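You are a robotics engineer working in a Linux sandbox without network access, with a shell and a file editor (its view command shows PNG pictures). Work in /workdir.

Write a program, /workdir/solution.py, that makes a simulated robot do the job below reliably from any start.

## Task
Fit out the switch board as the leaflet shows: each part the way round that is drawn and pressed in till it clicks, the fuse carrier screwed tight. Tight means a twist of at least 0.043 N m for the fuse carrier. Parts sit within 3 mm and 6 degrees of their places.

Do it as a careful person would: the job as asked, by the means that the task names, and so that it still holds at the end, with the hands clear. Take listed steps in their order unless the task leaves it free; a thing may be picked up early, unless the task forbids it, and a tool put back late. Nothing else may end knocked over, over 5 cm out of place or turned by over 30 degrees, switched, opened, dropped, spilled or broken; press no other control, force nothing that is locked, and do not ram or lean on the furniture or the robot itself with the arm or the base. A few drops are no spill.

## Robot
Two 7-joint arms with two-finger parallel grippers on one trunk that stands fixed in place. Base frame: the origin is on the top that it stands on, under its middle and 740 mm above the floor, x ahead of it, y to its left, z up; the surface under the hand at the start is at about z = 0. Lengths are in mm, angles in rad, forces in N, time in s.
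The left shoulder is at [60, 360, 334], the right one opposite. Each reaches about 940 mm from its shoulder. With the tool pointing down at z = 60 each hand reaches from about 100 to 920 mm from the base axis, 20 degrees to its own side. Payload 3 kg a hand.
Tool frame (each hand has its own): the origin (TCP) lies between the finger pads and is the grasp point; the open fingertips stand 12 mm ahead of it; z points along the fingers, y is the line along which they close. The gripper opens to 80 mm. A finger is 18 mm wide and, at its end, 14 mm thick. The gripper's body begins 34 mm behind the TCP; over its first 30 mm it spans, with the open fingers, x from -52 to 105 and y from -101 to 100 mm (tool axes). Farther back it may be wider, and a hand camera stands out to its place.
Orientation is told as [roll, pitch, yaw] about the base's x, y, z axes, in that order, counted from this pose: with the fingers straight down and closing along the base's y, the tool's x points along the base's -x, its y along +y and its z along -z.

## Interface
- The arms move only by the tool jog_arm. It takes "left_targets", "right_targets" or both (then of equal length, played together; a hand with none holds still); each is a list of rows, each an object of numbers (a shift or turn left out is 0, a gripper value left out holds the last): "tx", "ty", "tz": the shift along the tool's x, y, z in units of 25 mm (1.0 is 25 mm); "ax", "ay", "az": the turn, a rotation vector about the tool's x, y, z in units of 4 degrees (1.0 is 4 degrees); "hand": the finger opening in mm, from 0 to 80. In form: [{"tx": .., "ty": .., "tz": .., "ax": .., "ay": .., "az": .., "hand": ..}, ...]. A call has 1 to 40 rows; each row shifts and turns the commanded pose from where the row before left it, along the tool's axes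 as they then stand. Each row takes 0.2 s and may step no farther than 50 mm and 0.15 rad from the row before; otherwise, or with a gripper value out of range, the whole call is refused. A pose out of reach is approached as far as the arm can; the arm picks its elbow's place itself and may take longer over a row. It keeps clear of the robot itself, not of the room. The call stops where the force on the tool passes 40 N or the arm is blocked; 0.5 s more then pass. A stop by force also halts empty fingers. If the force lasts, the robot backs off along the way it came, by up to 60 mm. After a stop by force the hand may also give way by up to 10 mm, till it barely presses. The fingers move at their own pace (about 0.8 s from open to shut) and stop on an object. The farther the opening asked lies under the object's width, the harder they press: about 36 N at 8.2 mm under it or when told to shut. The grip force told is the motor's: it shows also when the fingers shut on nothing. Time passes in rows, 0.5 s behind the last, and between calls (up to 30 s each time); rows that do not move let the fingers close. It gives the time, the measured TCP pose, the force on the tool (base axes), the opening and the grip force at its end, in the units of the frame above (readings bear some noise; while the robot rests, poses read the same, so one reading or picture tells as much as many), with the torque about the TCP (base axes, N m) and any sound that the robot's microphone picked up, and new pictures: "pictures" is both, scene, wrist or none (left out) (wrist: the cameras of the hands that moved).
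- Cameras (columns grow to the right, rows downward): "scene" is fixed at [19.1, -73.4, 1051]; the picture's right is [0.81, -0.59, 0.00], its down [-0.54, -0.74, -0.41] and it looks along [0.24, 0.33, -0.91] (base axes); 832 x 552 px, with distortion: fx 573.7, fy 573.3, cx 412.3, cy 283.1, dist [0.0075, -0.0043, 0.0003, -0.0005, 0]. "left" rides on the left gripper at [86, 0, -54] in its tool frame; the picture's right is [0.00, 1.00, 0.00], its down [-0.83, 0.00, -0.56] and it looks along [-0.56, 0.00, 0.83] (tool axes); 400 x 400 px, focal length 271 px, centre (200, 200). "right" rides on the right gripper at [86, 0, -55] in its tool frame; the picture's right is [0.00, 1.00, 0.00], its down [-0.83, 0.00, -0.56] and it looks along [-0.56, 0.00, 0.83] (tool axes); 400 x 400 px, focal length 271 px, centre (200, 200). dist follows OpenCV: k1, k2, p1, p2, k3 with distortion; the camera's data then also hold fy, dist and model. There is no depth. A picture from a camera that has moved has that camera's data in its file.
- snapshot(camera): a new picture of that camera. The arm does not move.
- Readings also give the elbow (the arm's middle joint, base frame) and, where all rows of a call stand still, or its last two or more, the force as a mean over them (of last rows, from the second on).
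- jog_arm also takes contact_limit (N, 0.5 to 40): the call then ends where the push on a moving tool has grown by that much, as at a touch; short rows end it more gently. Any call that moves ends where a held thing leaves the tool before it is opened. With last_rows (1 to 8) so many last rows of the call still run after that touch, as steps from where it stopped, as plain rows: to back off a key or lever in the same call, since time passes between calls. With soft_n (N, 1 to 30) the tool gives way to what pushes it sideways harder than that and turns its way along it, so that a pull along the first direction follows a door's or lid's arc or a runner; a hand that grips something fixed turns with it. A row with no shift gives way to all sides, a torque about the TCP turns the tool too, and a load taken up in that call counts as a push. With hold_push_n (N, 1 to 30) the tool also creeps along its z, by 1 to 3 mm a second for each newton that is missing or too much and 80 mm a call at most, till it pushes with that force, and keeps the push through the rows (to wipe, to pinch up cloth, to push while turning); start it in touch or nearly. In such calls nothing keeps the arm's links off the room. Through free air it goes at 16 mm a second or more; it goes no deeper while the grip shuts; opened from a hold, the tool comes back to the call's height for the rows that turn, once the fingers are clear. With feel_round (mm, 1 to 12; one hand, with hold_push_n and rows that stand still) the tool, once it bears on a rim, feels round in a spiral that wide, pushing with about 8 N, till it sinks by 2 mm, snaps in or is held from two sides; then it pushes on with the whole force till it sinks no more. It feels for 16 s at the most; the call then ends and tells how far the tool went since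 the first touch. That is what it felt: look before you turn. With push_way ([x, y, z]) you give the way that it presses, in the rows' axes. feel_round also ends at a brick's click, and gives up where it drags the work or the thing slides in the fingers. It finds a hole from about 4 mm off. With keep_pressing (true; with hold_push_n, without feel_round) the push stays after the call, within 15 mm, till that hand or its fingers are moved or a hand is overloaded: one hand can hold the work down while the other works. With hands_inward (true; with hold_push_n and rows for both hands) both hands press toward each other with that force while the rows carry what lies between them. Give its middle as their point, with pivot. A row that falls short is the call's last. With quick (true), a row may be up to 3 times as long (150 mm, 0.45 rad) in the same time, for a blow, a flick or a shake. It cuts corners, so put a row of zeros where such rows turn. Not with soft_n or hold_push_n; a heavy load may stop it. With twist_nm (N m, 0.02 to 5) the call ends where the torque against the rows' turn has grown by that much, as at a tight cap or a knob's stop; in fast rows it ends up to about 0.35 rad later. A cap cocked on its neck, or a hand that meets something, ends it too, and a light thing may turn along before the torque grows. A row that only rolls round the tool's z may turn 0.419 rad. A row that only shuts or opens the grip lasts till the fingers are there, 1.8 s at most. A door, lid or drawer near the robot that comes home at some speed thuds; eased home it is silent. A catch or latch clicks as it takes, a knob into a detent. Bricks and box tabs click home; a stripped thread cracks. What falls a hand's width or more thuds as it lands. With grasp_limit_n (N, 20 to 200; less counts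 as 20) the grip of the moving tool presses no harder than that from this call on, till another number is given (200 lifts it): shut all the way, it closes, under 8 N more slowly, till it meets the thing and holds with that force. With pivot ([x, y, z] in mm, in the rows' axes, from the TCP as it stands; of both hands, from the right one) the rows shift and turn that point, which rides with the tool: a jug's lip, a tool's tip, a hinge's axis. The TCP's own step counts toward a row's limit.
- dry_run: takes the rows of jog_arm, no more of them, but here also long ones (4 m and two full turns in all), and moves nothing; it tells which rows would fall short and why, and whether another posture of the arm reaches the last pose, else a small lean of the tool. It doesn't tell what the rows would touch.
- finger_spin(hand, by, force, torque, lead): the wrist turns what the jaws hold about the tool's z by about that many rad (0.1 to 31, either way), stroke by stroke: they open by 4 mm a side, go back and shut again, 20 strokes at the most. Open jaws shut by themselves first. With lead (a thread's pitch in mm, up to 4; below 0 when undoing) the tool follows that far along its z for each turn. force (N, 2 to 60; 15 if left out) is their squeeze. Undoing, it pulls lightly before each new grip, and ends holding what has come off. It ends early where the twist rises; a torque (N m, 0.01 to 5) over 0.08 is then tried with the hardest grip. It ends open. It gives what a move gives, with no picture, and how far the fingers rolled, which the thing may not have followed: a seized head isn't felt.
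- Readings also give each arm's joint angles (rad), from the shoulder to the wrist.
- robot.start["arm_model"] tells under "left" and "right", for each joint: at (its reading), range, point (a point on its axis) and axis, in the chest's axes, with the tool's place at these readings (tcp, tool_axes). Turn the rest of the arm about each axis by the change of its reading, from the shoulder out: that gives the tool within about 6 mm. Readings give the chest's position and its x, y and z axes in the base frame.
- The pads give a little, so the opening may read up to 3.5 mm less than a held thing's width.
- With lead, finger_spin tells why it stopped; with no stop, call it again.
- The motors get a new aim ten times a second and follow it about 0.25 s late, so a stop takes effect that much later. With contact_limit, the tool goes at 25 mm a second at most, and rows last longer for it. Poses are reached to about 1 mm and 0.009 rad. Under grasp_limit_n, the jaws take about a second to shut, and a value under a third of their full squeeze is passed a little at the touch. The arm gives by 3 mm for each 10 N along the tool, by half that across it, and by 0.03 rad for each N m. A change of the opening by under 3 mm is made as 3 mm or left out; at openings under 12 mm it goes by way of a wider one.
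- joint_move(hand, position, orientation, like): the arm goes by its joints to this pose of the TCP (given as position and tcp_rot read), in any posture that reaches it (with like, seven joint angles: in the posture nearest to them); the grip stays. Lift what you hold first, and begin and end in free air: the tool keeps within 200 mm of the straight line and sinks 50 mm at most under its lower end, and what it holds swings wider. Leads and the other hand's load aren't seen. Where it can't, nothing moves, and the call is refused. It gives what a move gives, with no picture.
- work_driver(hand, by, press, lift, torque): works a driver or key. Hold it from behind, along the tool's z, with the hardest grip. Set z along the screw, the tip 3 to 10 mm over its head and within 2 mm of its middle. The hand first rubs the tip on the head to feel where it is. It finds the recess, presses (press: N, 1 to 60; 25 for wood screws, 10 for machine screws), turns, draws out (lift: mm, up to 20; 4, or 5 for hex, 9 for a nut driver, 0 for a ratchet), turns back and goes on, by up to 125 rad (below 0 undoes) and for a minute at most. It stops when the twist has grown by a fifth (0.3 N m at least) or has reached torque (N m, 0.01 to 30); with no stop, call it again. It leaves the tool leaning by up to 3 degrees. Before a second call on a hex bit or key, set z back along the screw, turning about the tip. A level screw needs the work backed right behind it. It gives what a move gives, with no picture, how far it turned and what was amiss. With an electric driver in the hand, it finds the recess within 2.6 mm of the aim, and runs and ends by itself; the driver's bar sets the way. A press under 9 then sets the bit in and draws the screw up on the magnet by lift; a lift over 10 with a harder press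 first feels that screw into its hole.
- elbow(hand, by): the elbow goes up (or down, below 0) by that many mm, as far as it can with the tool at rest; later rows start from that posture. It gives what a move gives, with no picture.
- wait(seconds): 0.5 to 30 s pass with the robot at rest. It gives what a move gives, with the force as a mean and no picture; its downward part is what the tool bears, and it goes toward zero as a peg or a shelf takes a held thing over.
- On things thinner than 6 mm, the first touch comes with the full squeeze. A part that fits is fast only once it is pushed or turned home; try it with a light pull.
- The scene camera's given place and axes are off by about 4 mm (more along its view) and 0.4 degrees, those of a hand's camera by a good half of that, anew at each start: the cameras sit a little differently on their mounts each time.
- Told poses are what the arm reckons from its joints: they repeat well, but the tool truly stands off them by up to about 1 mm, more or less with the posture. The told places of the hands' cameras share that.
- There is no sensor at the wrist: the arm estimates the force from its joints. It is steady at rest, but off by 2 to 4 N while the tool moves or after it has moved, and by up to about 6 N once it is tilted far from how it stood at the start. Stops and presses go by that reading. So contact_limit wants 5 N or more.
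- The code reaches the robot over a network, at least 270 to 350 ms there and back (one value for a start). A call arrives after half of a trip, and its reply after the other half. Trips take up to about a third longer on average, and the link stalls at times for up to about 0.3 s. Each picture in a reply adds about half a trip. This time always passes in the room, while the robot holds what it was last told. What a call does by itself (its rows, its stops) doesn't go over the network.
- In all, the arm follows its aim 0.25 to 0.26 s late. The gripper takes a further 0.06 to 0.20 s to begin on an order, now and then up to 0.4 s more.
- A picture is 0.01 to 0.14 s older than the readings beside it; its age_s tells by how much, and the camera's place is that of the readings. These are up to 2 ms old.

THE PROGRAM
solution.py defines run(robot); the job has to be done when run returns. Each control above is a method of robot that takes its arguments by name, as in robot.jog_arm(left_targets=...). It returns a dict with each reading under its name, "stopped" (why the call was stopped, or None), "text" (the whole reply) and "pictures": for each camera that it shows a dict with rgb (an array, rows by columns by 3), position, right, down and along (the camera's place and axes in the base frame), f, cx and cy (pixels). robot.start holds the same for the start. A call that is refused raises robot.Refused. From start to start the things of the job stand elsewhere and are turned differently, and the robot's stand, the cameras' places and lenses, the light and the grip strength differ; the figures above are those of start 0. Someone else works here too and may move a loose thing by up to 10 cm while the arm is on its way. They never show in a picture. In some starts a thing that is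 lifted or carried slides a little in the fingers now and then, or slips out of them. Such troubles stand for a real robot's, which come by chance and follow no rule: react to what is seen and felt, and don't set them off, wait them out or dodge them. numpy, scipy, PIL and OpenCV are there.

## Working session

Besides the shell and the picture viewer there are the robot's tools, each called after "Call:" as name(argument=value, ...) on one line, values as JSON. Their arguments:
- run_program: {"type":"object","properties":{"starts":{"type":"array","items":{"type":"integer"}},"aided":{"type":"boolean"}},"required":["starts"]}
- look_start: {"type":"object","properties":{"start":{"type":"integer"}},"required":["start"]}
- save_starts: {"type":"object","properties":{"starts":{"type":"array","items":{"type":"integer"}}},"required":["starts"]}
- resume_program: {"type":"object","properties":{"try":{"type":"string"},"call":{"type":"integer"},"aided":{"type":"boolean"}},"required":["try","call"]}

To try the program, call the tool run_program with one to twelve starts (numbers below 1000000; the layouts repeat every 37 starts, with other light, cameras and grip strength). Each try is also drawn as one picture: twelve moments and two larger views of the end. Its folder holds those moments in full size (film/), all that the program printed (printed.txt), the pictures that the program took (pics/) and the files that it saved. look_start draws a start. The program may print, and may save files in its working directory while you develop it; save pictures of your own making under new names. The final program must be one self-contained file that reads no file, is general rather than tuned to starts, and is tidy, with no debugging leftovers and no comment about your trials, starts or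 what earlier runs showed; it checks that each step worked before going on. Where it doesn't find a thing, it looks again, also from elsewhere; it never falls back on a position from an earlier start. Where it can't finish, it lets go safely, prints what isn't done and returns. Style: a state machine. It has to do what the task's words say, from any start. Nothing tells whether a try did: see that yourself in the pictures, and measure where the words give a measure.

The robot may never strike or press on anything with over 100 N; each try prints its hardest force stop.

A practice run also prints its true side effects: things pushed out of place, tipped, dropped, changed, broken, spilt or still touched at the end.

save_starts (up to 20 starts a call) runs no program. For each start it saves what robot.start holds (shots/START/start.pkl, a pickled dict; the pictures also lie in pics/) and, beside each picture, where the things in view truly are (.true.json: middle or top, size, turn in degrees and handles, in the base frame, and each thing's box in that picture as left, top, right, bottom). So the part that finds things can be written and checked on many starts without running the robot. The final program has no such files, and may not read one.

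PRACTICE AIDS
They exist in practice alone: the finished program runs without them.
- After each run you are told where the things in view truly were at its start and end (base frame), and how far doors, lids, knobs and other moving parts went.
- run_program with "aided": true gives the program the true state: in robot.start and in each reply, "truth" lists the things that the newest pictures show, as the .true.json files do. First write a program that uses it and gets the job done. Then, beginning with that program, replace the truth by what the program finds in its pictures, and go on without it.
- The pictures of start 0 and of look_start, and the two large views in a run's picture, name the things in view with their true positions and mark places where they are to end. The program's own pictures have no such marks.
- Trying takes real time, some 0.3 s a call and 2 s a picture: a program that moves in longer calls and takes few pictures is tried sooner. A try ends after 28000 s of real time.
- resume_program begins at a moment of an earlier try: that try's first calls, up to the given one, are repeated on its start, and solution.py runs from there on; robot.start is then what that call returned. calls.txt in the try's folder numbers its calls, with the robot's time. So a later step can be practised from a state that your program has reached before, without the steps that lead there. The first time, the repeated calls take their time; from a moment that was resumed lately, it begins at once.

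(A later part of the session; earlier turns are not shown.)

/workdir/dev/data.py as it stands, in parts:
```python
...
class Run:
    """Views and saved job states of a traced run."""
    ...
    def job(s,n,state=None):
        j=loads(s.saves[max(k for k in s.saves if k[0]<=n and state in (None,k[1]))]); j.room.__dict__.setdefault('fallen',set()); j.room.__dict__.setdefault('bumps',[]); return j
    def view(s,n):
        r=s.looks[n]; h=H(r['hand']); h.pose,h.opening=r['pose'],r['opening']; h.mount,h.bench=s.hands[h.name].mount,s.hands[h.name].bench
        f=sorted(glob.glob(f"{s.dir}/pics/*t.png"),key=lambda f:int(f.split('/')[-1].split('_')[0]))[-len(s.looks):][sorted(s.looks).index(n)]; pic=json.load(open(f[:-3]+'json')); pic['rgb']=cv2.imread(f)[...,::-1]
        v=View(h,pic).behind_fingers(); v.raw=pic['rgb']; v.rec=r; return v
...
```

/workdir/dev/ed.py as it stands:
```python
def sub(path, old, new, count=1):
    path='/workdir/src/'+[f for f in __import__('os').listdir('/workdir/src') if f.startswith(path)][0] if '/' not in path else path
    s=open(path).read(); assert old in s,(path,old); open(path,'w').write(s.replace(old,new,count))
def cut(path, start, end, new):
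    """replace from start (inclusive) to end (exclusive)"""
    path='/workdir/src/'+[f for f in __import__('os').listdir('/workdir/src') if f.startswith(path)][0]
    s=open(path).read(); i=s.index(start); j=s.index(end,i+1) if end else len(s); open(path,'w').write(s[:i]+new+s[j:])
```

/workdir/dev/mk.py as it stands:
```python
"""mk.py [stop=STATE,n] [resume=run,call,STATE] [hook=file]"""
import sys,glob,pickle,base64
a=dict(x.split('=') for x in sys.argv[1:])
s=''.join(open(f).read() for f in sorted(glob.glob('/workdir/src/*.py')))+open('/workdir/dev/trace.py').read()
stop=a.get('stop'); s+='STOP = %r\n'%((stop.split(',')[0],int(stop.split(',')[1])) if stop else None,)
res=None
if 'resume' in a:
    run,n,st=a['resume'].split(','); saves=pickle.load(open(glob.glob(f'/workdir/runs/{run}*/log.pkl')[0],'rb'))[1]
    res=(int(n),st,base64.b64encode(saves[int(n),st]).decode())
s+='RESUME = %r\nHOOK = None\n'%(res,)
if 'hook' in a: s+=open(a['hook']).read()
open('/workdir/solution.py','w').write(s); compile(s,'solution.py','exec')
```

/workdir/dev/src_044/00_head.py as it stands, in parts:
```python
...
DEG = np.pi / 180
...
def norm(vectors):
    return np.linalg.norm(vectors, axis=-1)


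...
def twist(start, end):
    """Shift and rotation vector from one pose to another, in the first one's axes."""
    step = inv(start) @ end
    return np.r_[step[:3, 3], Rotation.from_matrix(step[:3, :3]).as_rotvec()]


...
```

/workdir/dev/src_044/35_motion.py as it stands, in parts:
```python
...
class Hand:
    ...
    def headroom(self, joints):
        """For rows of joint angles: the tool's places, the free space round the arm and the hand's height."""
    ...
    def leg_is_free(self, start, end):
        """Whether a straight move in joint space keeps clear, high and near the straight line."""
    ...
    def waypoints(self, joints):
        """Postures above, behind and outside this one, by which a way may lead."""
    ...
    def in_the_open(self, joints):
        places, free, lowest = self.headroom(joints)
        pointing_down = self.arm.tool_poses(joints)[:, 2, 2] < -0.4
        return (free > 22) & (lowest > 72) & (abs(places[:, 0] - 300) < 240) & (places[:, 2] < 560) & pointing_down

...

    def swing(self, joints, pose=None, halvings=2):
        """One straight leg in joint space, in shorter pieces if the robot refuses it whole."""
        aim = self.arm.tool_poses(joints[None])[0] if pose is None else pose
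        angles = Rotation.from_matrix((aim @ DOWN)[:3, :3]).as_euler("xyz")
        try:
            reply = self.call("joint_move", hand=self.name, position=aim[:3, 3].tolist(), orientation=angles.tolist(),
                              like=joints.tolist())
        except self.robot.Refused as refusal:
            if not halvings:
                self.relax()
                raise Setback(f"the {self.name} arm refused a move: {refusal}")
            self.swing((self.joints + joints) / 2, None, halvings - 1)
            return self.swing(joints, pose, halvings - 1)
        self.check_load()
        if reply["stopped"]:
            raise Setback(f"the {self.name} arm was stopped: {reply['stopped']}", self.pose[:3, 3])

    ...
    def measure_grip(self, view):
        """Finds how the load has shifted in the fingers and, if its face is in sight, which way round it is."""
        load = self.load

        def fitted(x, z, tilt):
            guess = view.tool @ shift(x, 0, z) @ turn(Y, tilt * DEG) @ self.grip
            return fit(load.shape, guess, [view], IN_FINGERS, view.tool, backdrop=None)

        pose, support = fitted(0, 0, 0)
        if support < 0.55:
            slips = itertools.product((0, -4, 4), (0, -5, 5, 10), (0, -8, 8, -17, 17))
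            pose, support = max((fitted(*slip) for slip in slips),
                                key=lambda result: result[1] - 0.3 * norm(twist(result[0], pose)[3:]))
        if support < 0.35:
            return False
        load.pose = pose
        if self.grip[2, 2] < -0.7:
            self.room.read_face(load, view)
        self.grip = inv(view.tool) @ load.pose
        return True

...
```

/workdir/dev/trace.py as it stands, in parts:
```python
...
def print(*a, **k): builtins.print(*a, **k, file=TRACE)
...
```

Call:
run_program(starts=[35], aided=true)

```text
start 35: the program ran to its end; ended at 240 s after 148 calls; force stops 0; side effects: none; picture: runs/047_start35/film.png
truly, at the start (base frame, mm): wooden back box middle [418.0, 71.0, 25.0], turned 2.0 degrees; grid plate middle [419.0, 331.0, 8.0], turned -92.0 degrees; white switch middle [179.0, -301.0, 11.0], turned 121.0 degrees; white switch middle [209.0, -8.0, 11.0], turned -75.0 degrees; white switch middle [448.0, -101.0, 11.0], turned 23.0 degrees; white switch middle [296.0, -108.0, 11.0], turned 144.0 degrees; fan regulator middle [453.0, -246.0, 22.0], turned -56.0 degrees; socket module middle [555.0, -161.0, 16.0], turned 34.0 degrees; red switch middle [269.0, 115.0, 11.0], turned 140.0 degrees; pilot lamp middle [135.0, -213.0, 11.0], turned -125.0 degrees; fuse holder middle [138.0, 124.0, 11.0], turned 171.0 degrees; charging port middle [244.0, -202.0, 11.0], turned -9.0 degrees; fuse carrier middle [263.0, 180.0, 8.0], turned 98.0 degrees; regulator knob middle [282.0, 28.0, 8.0], turned 147.0 degrees; leaflet middle [625.0, 102.0, 133.0], turned -90.0 degrees; key cap middle [356.0, -345.0, 7.0], turned -113.0 degrees
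truly, at the end (base frame, mm): wooden back box middle [418.0, 71.0, 25.0], turned 2.0 degrees; grid plate middle [419.0, 331.0, 8.0], turned -92.0 degrees; white switch middle [179.0, -301.0, 11.0], turned 121.0 degrees; white switch middle [209.0, -8.0, 11.0], turned -75.0 degrees; white switch middle [448.0, -101.0, 11.0], turned 23.0 degrees; white switch middle [296.0, -108.0, 11.0], turned 144.0 degrees; fan regulator middle [453.0, -246.0, 22.0], turned -56.0 degrees; socket module middle [555.0, -161.0, 16.0], turned 34.0 degrees; red switch middle [269.0, 115.0, 11.0], turned 140.0 degrees; pilot lamp middle [135.0, -213.0, 11.0], turned -125.0 degrees; fuse holder middle [200.0, -100.0, 11.0], turned 82.0 degrees; charging port middle [244.0, -202.0, 11.0], turned -9.0 degrees; fuse carrier middle [263.0, 180.0, 8.0], turned 98.0 degrees; regulator knob middle [282.0, 28.0, 8.0], turned 147.0 degrees; network card middle [329.0, 644.0, 36.0], turned 180.0 degrees; drive middle [382.0, 645.0, 58.0], turned -180.0 degrees
END #53 240s fitted 0 cpu 18
```

```bash
cd /workdir && tail -16 runs/047_start35/trace.txt | cut -c1-260
```

```text
   #34 follow fuse holder True [ 0.9  -0.84  0.91] [ 0.35  0.05 -0.05] 0.2 [('fuse holder', [0.8, 0.0, 0.4], 171.0, 86)]
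[-0.16  0.36  1.05  2.34  1.43  0.23 -2.16] [[[(0.04,2.7s)(0.07,1.6s)](0.02,2.5s)](0.03,3.7s)]
   back [(0.02,4.1s)[(0.08,2.8s)[(0.04,2.0s)(0.02,1.7s)]]] 39.9
[ 1.69  0.29 -0.89  2.34  1.71  0.69 -2.16] [[[(0.06,2.8s)(0.07,1.7s)](0.08,2.4s)](0.09,3.9s)]
   back [(0.08,4.2s)[(0.08,2.7s)[(0.01,2.0s)(0.01,1.7s)]]] 39.9
   #40 POSTURE [ 0.93 -0.05  0.09  2.58 -2.5  -0.24 -2.24] [1.201, -0.047, -0.152, 2.567, -2.604, -0.234, -2.115]
[-0.7   1.48  1.26  2.29 -1.75  0.49  0.06] [[[(0.13,2.3s)(0.02,1.6s)](0.00,3.4s)](0.06,4.5s)]
   back [(0.02,4.9s)[(0.05,4.0s)[(0.12,1.6s)(0.01,1.6s)]]] 39.9
[-0.57  0.94  1.17  2.36 -1.25  0.09 -0.07] [[[(0.01,2.6s)(0.06,1.3s)][(0.10,1.6s)(0.02,1.4s)]][[(0.02,2.1s)(0.03,1.5s)](0.03,2.0s)]]
   back [[(0.02,2.7s)[(0.02,1.7s)(0.03,1.4s)]][[(0.04,2.1s)(0.10,1.3s)][(0.02,1.7s)(0.03,1.4s)]]] 39.9
[-0.5   0.73  1.2   2.5  -0.25 -0.08 -0.86] [[[(0.04,2.4s)(0.08,1.4s)][(0.03,1.7s)(0.11,1.5s)]][(0.01,2.6s)(0.04,1.9s)]]
   back [[(0.03,2.4s)(0.04,2.3s)][[(0.03,2.0s)(0.01,1.4s)][(0.02,1.8s)(0.03,1.4s)]]] 39.9
#41 143s SET_DOWN grid plate
   #47 grip [0.77] [-0.67  0.13  0.32] [-0.04 -0.17 -0.05]
   #49 jog_arm stopped in row 5 (left hand): the force on the tool changed by as much as was asked; the c {} F [-0.1, 1.8, 2.1] w 39.9
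END #53 240s fitted 0 cpu 18
```

```bash
cd /workdir && sed -i 's/def swing(self, joints, pose=None, halvings=2)/def swing(self, joints, pose=None, halvings=4)/' src/35_motion.py && cat > dev/t64.py <<'E'
exec(open('dev/lay.py').read())
R=Run('045_start36')
print([k for k in R.saves if 655<k[0]<675])
j=R.job(660,'RECOVER'); w=j.way; h=w.hand
print(w.cost,h.name,'from',h.joints,'to',w.posture,'partner',h.partner.joints-h.partner.parked)
print(h.headroom(np.array([h.joints,w.posture])))
wp=np.array(h.waypoints(w.posture)); print(wp); print(h.headroom(wp),h.in_the_open(wp))
for q in wp:
    s=np.linspace(0,1,13)[:,None]; pl,free,low=h.headroom(w.posture+(q-w.posture)*s); print(h.leg_is_free(q,w.posture),abs(q-w.posture).max().round(2),free.round(),low.round())
E
python3 dev/t64.py; python3 dev/show.py 045_start36 630 680 -v | cut -c1-200
```

```text
[(659, 'VERIFY'), (660, 'CHOOSE'), (660, 'FETCH'), (662, 'RECOVER'), (662, 'CHOOSE'), (662, 'FETCH'), (671, 'CHOOSE'), (671, 'SET_DOWN')]
0.16744702279271162 right from [-0.21 -0.8  -0.    2.47  0.    1.47 -0.  ] to [ 0.55  0.26 -0.    2.5  -0.    0.38  0.97] partner [ 0.22  1.25  0.75  0.31  0.47 -1.48 -3.05]
(array([[ 363.08, -423.92,  449.96],
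       [ 459.92, -116.17,   84.  ]]), array([83.49, 27.62]), array([437.83,  72.  ]))
[[ 0.55  0.08 -0.    2.5  -0.    0.56  0.97]
 [ 0.55 -0.11  0.    2.45 -0.    0.81  0.97]
 [ 0.55  0.1  -0.    2.51 -0.    0.53  0.97]
 [ 0.55 -0.16  0.    2.42 -0.    0.89  0.97]
 [ 0.55 -0.27  0.    2.69 -0.    0.72  0.97]
 [ 0.55 -0.46  0.    2.52 -0.    1.08  0.97]
 [ 0.55 -0.31  0.    2.48 -0.    0.98  0.97]]
(array([[ 459.93, -116.17,  154.  ],
       [ 459.93, -116.17,  244.  ],
       [ 459.93, -116.17,  144.  ],
       [ 459.93, -116.17,  274.  ],
       [ 401.51, -151.8 ,  220.  ],
       [ 401.51, -151.8 ,  340.  ],
       [ 430.72, -133.99,  307.  ]]), array([21.29, 46.01, 20.71, 65.15, 28.64, 86.39, 69.31]), array([142., 232., 132., 262., 208., 328., 295.])) [False  True False  True  True  True  True]
True 0.19 [28. 28. 28. 28. 26. 25. 24. 23. 22. 21. 21. 21. 21.] [ 72.  78.  84.  90.  95. 101. 107. 113. 119. 125. 130. 136. 142.]
True 0.43 [28. 27. 27. 23. 20. 19. 20. 22. 26. 31. 35. 40. 46.] [ 72.  85.  98. 111. 124. 138. 151. 165. 178. 192. 205. 219. 232.]
True 0.16 [28. 28. 28. 28. 27. 26. 25. 23. 23. 22. 21. 21. 21.] [ 72.  77.  82.  87.  92.  97. 102. 107. 112. 117. 122. 127. 132.]
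True 0.51 [28. 27. 25. 20. 17. 17. 19. 24. 32. 40. 47. 56. 65.] [ 72.  87. 103. 118. 134. 150. 166. 182. 198. 214. 230. 246. 262.]
True 0.53 [28. 28. 23. 19. 16. 15. 16. 15. 15. 16. 19. 23. 29.] [ 72.  85.  98. 111. 123. 135. 147. 158. 169. 179. 189. 199. 208.]
True 0.72 [28. 27. 22. 21. 23. 24. 30. 39. 51. 64. 69. 76. 86.] [ 72.  95. 117. 140. 162. 185. 207. 228. 249. 270. 290. 309. 328.]
True 0.6 [28. 28. 24. 22. 23. 25. 27. 31. 38. 48. 59. 65. 69.] [ 72.  91. 110. 129. 148. 167. 186. 204. 223. 241. 260. 277. 295.]
== 045_start36
 #631 grip [0.73] [-1.03 -0.13 1.48] [0.06 2.06 0. ]
 fits [0.77 0.64 0.86 0.73]
#631 1263s INSERT fuse carrier
 #634 grip [0.6] [-1.01 0.23 3.37] [-0.03 -9.32 -0. ]
 #634 follow board True [0.71] [ 0.69 -0.19 -0.1 ] 0.6 
 #636 grip [0.56] [ 0.68 -0.1 -0.6 ] [ 0.01 -1.72 0. ]
 #636 follow board True [0.59 0.59 0.26 0.3 0.35 0.33] [-0.02 -0.16 -0.23] 0.1 
 #638 jog_arm stopped in row 5 (left hand): the force on the tool changed by as much as was asked; the c {} F [1.7, -1.2, -0.2] w 14.8
 nudged [-2.84 -0.75 15.78 -0.01 -0. 0. ]
 #642 jog_arm None {'the left tool went since the first touch': [1.1, 0.4, -3.2]} F [1.4, 1.9, 7.5] w 14.8
 entered [-2.41 -0.61 66.77 -0.01 -0. -0.01]
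INSERT: the fuse carrier did not enter its seat
#643 1303s RECOVER fuse carrier
#643 1303s INSERT fuse carrier
 #645 grip [0.53 0.8 0.2 ] [ 5.03 -0.07 -2.82] [ 0.28 24.08 -0.03]
 #645 follow board True [0.72] [-0.81 0.32 -0.01] 0.1 
 #647 grip [0.84] [-0.11 -0.6 0.86] [ 0.11 1.16 -0.03]
 #647 follow board True [0.58 0.58 0.26 0.25 0.3 0.27] [ 0.01 -0.49 -0.46] 0.2 
 entered [ 0.4 0.33 0.14 -0.01 0. 0. ]
#652 1320s SCREW fuse carrier
 #655 finger_spin None {'fingers rolled': 6.999, 'strokes': 3} F [1.8, 0.3, -0.2] w 25.2
 #656 finger_spin the twist at the wrist rose to the torque asked for {'fingers rolled': 4.904, 'strokes': 4} F [1.6, 0.0, 0.3] w 25.2
 #657 finger_spin the twist at the wrist rose to the torque asked for {'fingers rolled': 0.035, 'strokes': 2} F [1.0, -1.0, -0.2] w 25.2
#659 1398s VERIFY fuse carrier
 #660 follow board True [0.7] [-0.54 0.9 0.6 ] 0.3 
 seen 0.70 [ 0.05 1.22 -0.65 -0. 0. 0. ] True
 way 5.5 knob [181. 383. 7.] right SET_DOWN tilt 31 w 28.0 cpu 5.7
#660 1398s FETCH knob
FETCH: the right arm has no free way
#662 1411s RECOVER knob
 way 5.5 knob [181. 383. 7.] right SET_DOWN tilt 53 w 28.0 cpu 5.2
#662 1411s FETCH knob
 #666 follow knob True [ 0.77 -0.79 0.78] [2.05 0.84 0.1 ] 2.2 
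 #668 follow knob True [ 0.67 -0.89 0.69] [ 0.3 -0.35 0.02] 0.8 
#671 1440s SET_DOWN knob
 #675 grip [0.71] [ 0.82 -0.12 0.19] [-0.02 -0.09 -0.02]
 #677 jog_arm stopped in row 3 (right hand): the force on the tool changed by as much as was asked; the {} F [-0.5, -2.7, -3.3] w 27.0
 way 0.1 knob [411. -91. 8.] right INSERT tilt 0 w 27.0 cpu 1.6
#679 1459s FETCH knob
```

```bash
cd /workdir && sed -i "s/R.job(660,'RECOVER')/R.job(662,'RECOVER')/" dev/t64.py && python3 dev/t64.py; for k in "fuse carrier" knob; do echo $k; cat runs/03[3-5]*/trace.txt runs/04[1-5]*/trace.txt | grep -A4 "INSERT $k" | grep " grip " | awk '{$1="";$2="";print}' | sed 's/\] \[.*\] \[/ | /' | awk -F'|' '{split($2,a," "); printf "%s:%s;", $1, a[2]}' | tr -d '[' ; echo; done
```

```text
[(659, 'VERIFY'), (660, 'CHOOSE'), (660, 'FETCH'), (662, 'RECOVER'), (662, 'CHOOSE'), (662, 'FETCH'), (671, 'CHOOSE'), (671, 'SET_DOWN')]
5.479036100394989 right from [-0.21 -0.8  -0.01  2.47  0.    1.47 -0.  ] to [-2.48 -1.43 -2.01  1.07 -0.65  1.19 -1.54] partner [-0.07  0.05  0.01  0.01  0.04 -0.05 -0.05]
(array([[ 362.95, -424.5 ,  449.95],
       [ 223.13,  376.34,   76.92]]), array([82.82, 40.33]), array([437.79,  63.6 ]))
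[[-2.54 -1.44 -1.81  1.09 -0.79  1.32 -1.44]
 [-2.53 -1.31 -1.84  0.95 -0.66  1.46 -1.51]
 [-2.55 -0.26 -2.52  2.38  0.57  0.75 -2.23]
 [-0.12 -0.14  1.28  2.3   0.72  1.17 -2.23]
 [ 1.35 -0.27  0.    2.69 -0.    0.72 -1.54]
 [ 1.35 -0.46  0.    2.52 -0.    1.08 -1.54]
 [ 0.64 -0.32  0.59  2.43  0.5   1.09 -2.  ]]
(array([[223.11, 376.38, 146.92],
       [268.89, 369.12, 224.07],
       [163.79, 108.6 , 136.91],
       [163.78, 108.54, 266.91],
       [146.54,  30.42, 220.  ],
       [146.54,  30.42, 340.  ],
       [155.16,  69.48, 303.45]]), array([ 40.32,  91.9 ,  46.53,  29.14, -17.44, -17.44,  -6.2 ]), array([133.61, 210.75, 123.59, 253.59, 208.  , 328.  , 290.34])) [ True  True  True  True False False False]
True 0.2 [40. 40. 39. 39. 39. 39. 39. 39. 39. 39. 39. 40. 40.] [ 64.  69.  75.  81.  86.  92.  98. 104. 110. 116. 122. 128. 134.]
True 0.27 [40. 45. 49. 53. 57. 61. 65. 69. 74. 79. 84. 89. 92.] [ 64.  76.  88. 100. 113. 125. 137. 150. 162. 174. 186. 199. 211.]
False 1.31 [ 40.  12. -13. -33. -47. -52. -50. -51. -36. -10.  22.  51.  47.] [ 64.  89. 108. 121. 130. 134. 136. 135. 133. 130. 128. 125. 124.]
False 3.29 [  40.  -88.   -4. -118. -137.  -57. -102. -145.  -87.   89.   99.  141.   29.] [ 64. 242. 433. 600. 721. 789. 801. 757. 674. 554. 431. 326. 254.]
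False 3.84 [  40. -122. -115. -313. -328. -176. -318. -319. -180.   49.   76.  118.  -17.] [ 64. 182. 301. 415. 504. 562. 589. 583. 548. 481. 393. 298. 208.]
False 3.84 [  40. -125. -107. -306. -334. -197. -286. -306. -188.   20.   44.   70.  -17.] [ 64. 172. 283. 392. 492. 560. 602. 616. 603. 559. 491. 412. 328.]
False 3.13 [  40.  -91.  -40. -228. -259. -158. -167. -200. -127.   65.  142.  105.   -6.] [ 64. 204. 351. 497. 606. 680. 716. 711. 670. 598. 496. 389. 290.]
fuse carrier
  0.82 :0.46;  0.78 :-0.04;  0.67 :-1.08;  0.8 :0.21;  0.75 :-1.69;  0.79 :0.01;  0.72 :-1.15;  0.82 :1.14;  0.74 :0.68;  0.86 :-0.14;  0.64 :0.63;  0.71 :-2.03;  0.66 :0.62;  0.76 :-0.2;  0.71 :1.5;  0.82 :-1.11;  0.77 :0.01;  0.76 :-0.03;  0.83 :0.19;  0.88 :0.47;  0.53 0.68 0.25 :-1.84;  0.79 :-0.01;  0.59 :-0.42;  0.64 :-0.37;  0.74 :-3.;  0.79 :-0.51;  0.71 :1.11;  0.74 :-0.28;  0.63 :-1.03;  0.72 :0.76;  0.63 :-1.12;  0.76 :-0.19;  0.72 :-1.72;  0.84 :-0.21;  0.65 :2.58;  0.7 :-3.16;  0.62 :-0.61;  0.68 :-0.72;  0.72 :-0.91;  0.86 :-0.06;  0.66 :0.72;  0.86 :-1.24;  0.81 :-1.11;  0.81 :0.28;  0.6 :-9.32;  0.56 :-1.72;  0.53 0.8 0.2  :24.08;  0.84 :1.16;
knob
  0.67 :-2.01;  0.64 :-0.46;  0.64 :-1.52;  0.67 :-0.54;  0.67 :-1.44;  0.67 :0.13;  0.71 :-1.08;  0.66 :-0.23;  0.74 :-1.35;  0.69 :-0.05;  0.29 0.72 0.06 :-1.76;  0.67 :-0.41;  0.66 :-1.81;  0.62 :-0.22;  0.65 :-1.68;  0.69 :-0.21;  0.63 :-1.23;  0.68 :-0.41;  0.59 :-2.32;  0.65 :-0.33;  0.69 :-1.21;  0.69 :-0.67;  0.66 :-1.34;  0.74 :-0.36;  0.74 :-0.86;  0.75 :0.07;  0.79 :-1.77;  0.68 :0.07;  0.79 :-1.2;  0.7 :0.33;  0.64 :-1.72;  0.69 :-0.56;  0.78 :-1.17;  0.83 :0.01;  0.78 :-1.2;  0.85 :-0.02;  0.86 :-0.93;  0.85 :-0.28;  0.56 :-2.92;  0.62 :0.67;  0.71 :-0.65;  0.66 :-0.45;  0.83 :-0.76;  0.75 :0.16;  0.7 :-1.39;  0.68 :0.55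;
```

```bash
cd /workdir && python3 - <<'E'
exec(open('dev/ed.py').read())
sub('35','        if support < 0.55:\n','        if support < 0.55 or norm(twist(view.tool @ self.grip, pose)[3:]) > 5 * DEG:\n')
import glob,collections
L=collections.defaultdict(list); S=set()
for d in sorted(glob.glob('runs/*_start*')):
    r,s=d[5:].split('_start'); S.add(int(s))
    if int(r)>=30: L[int(s)%37].append(int(r))
print({k:L[k] for k in range(37)}); print(sorted(S))
E
python3 dev/mk.py
```

```text
{0: [33, 35], 1: [], 2: [33], 3: [35], 4: [], 5: [33], 6: [35], 7: [], 8: [33], 9: [35], 10: [], 11: [], 12: [], 13: [32], 14: [], 15: [32, 35], 16: [32, 33, 34], 17: [30, 34], 18: [30, 32], 19: [30, 32, 33, 34], 20: [30, 34], 21: [31, 34], 22: [32], 23: [31, 34], 24: [35], 25: [36, 38, 39, 41, 41, 42, 43, 43], 26: [36], 27: [36], 28: [36], 29: [36], 30: [36, 40], 31: [44, 45], 32: [44], 33: [44], 34: [44], 35: [44, 45, 46, 47], 36: [44, 45]}
[0, 1, 2, 3, 5, 6, 8, 11, 15, 21, 25, 26, 27, 28, 29, 30, 31, 32, 33, 34, 35, 36, 37, 41, 43, 44, 46, 47, 48, 49, 50, 51, 52, 53, 54, 55, 56, 57, 58, 60, 62, 74, 76, 79, 82, 91, 92, 93, 94, 95, 96, 97, 98, 99, 111, 114, 117, 120, 126]
```

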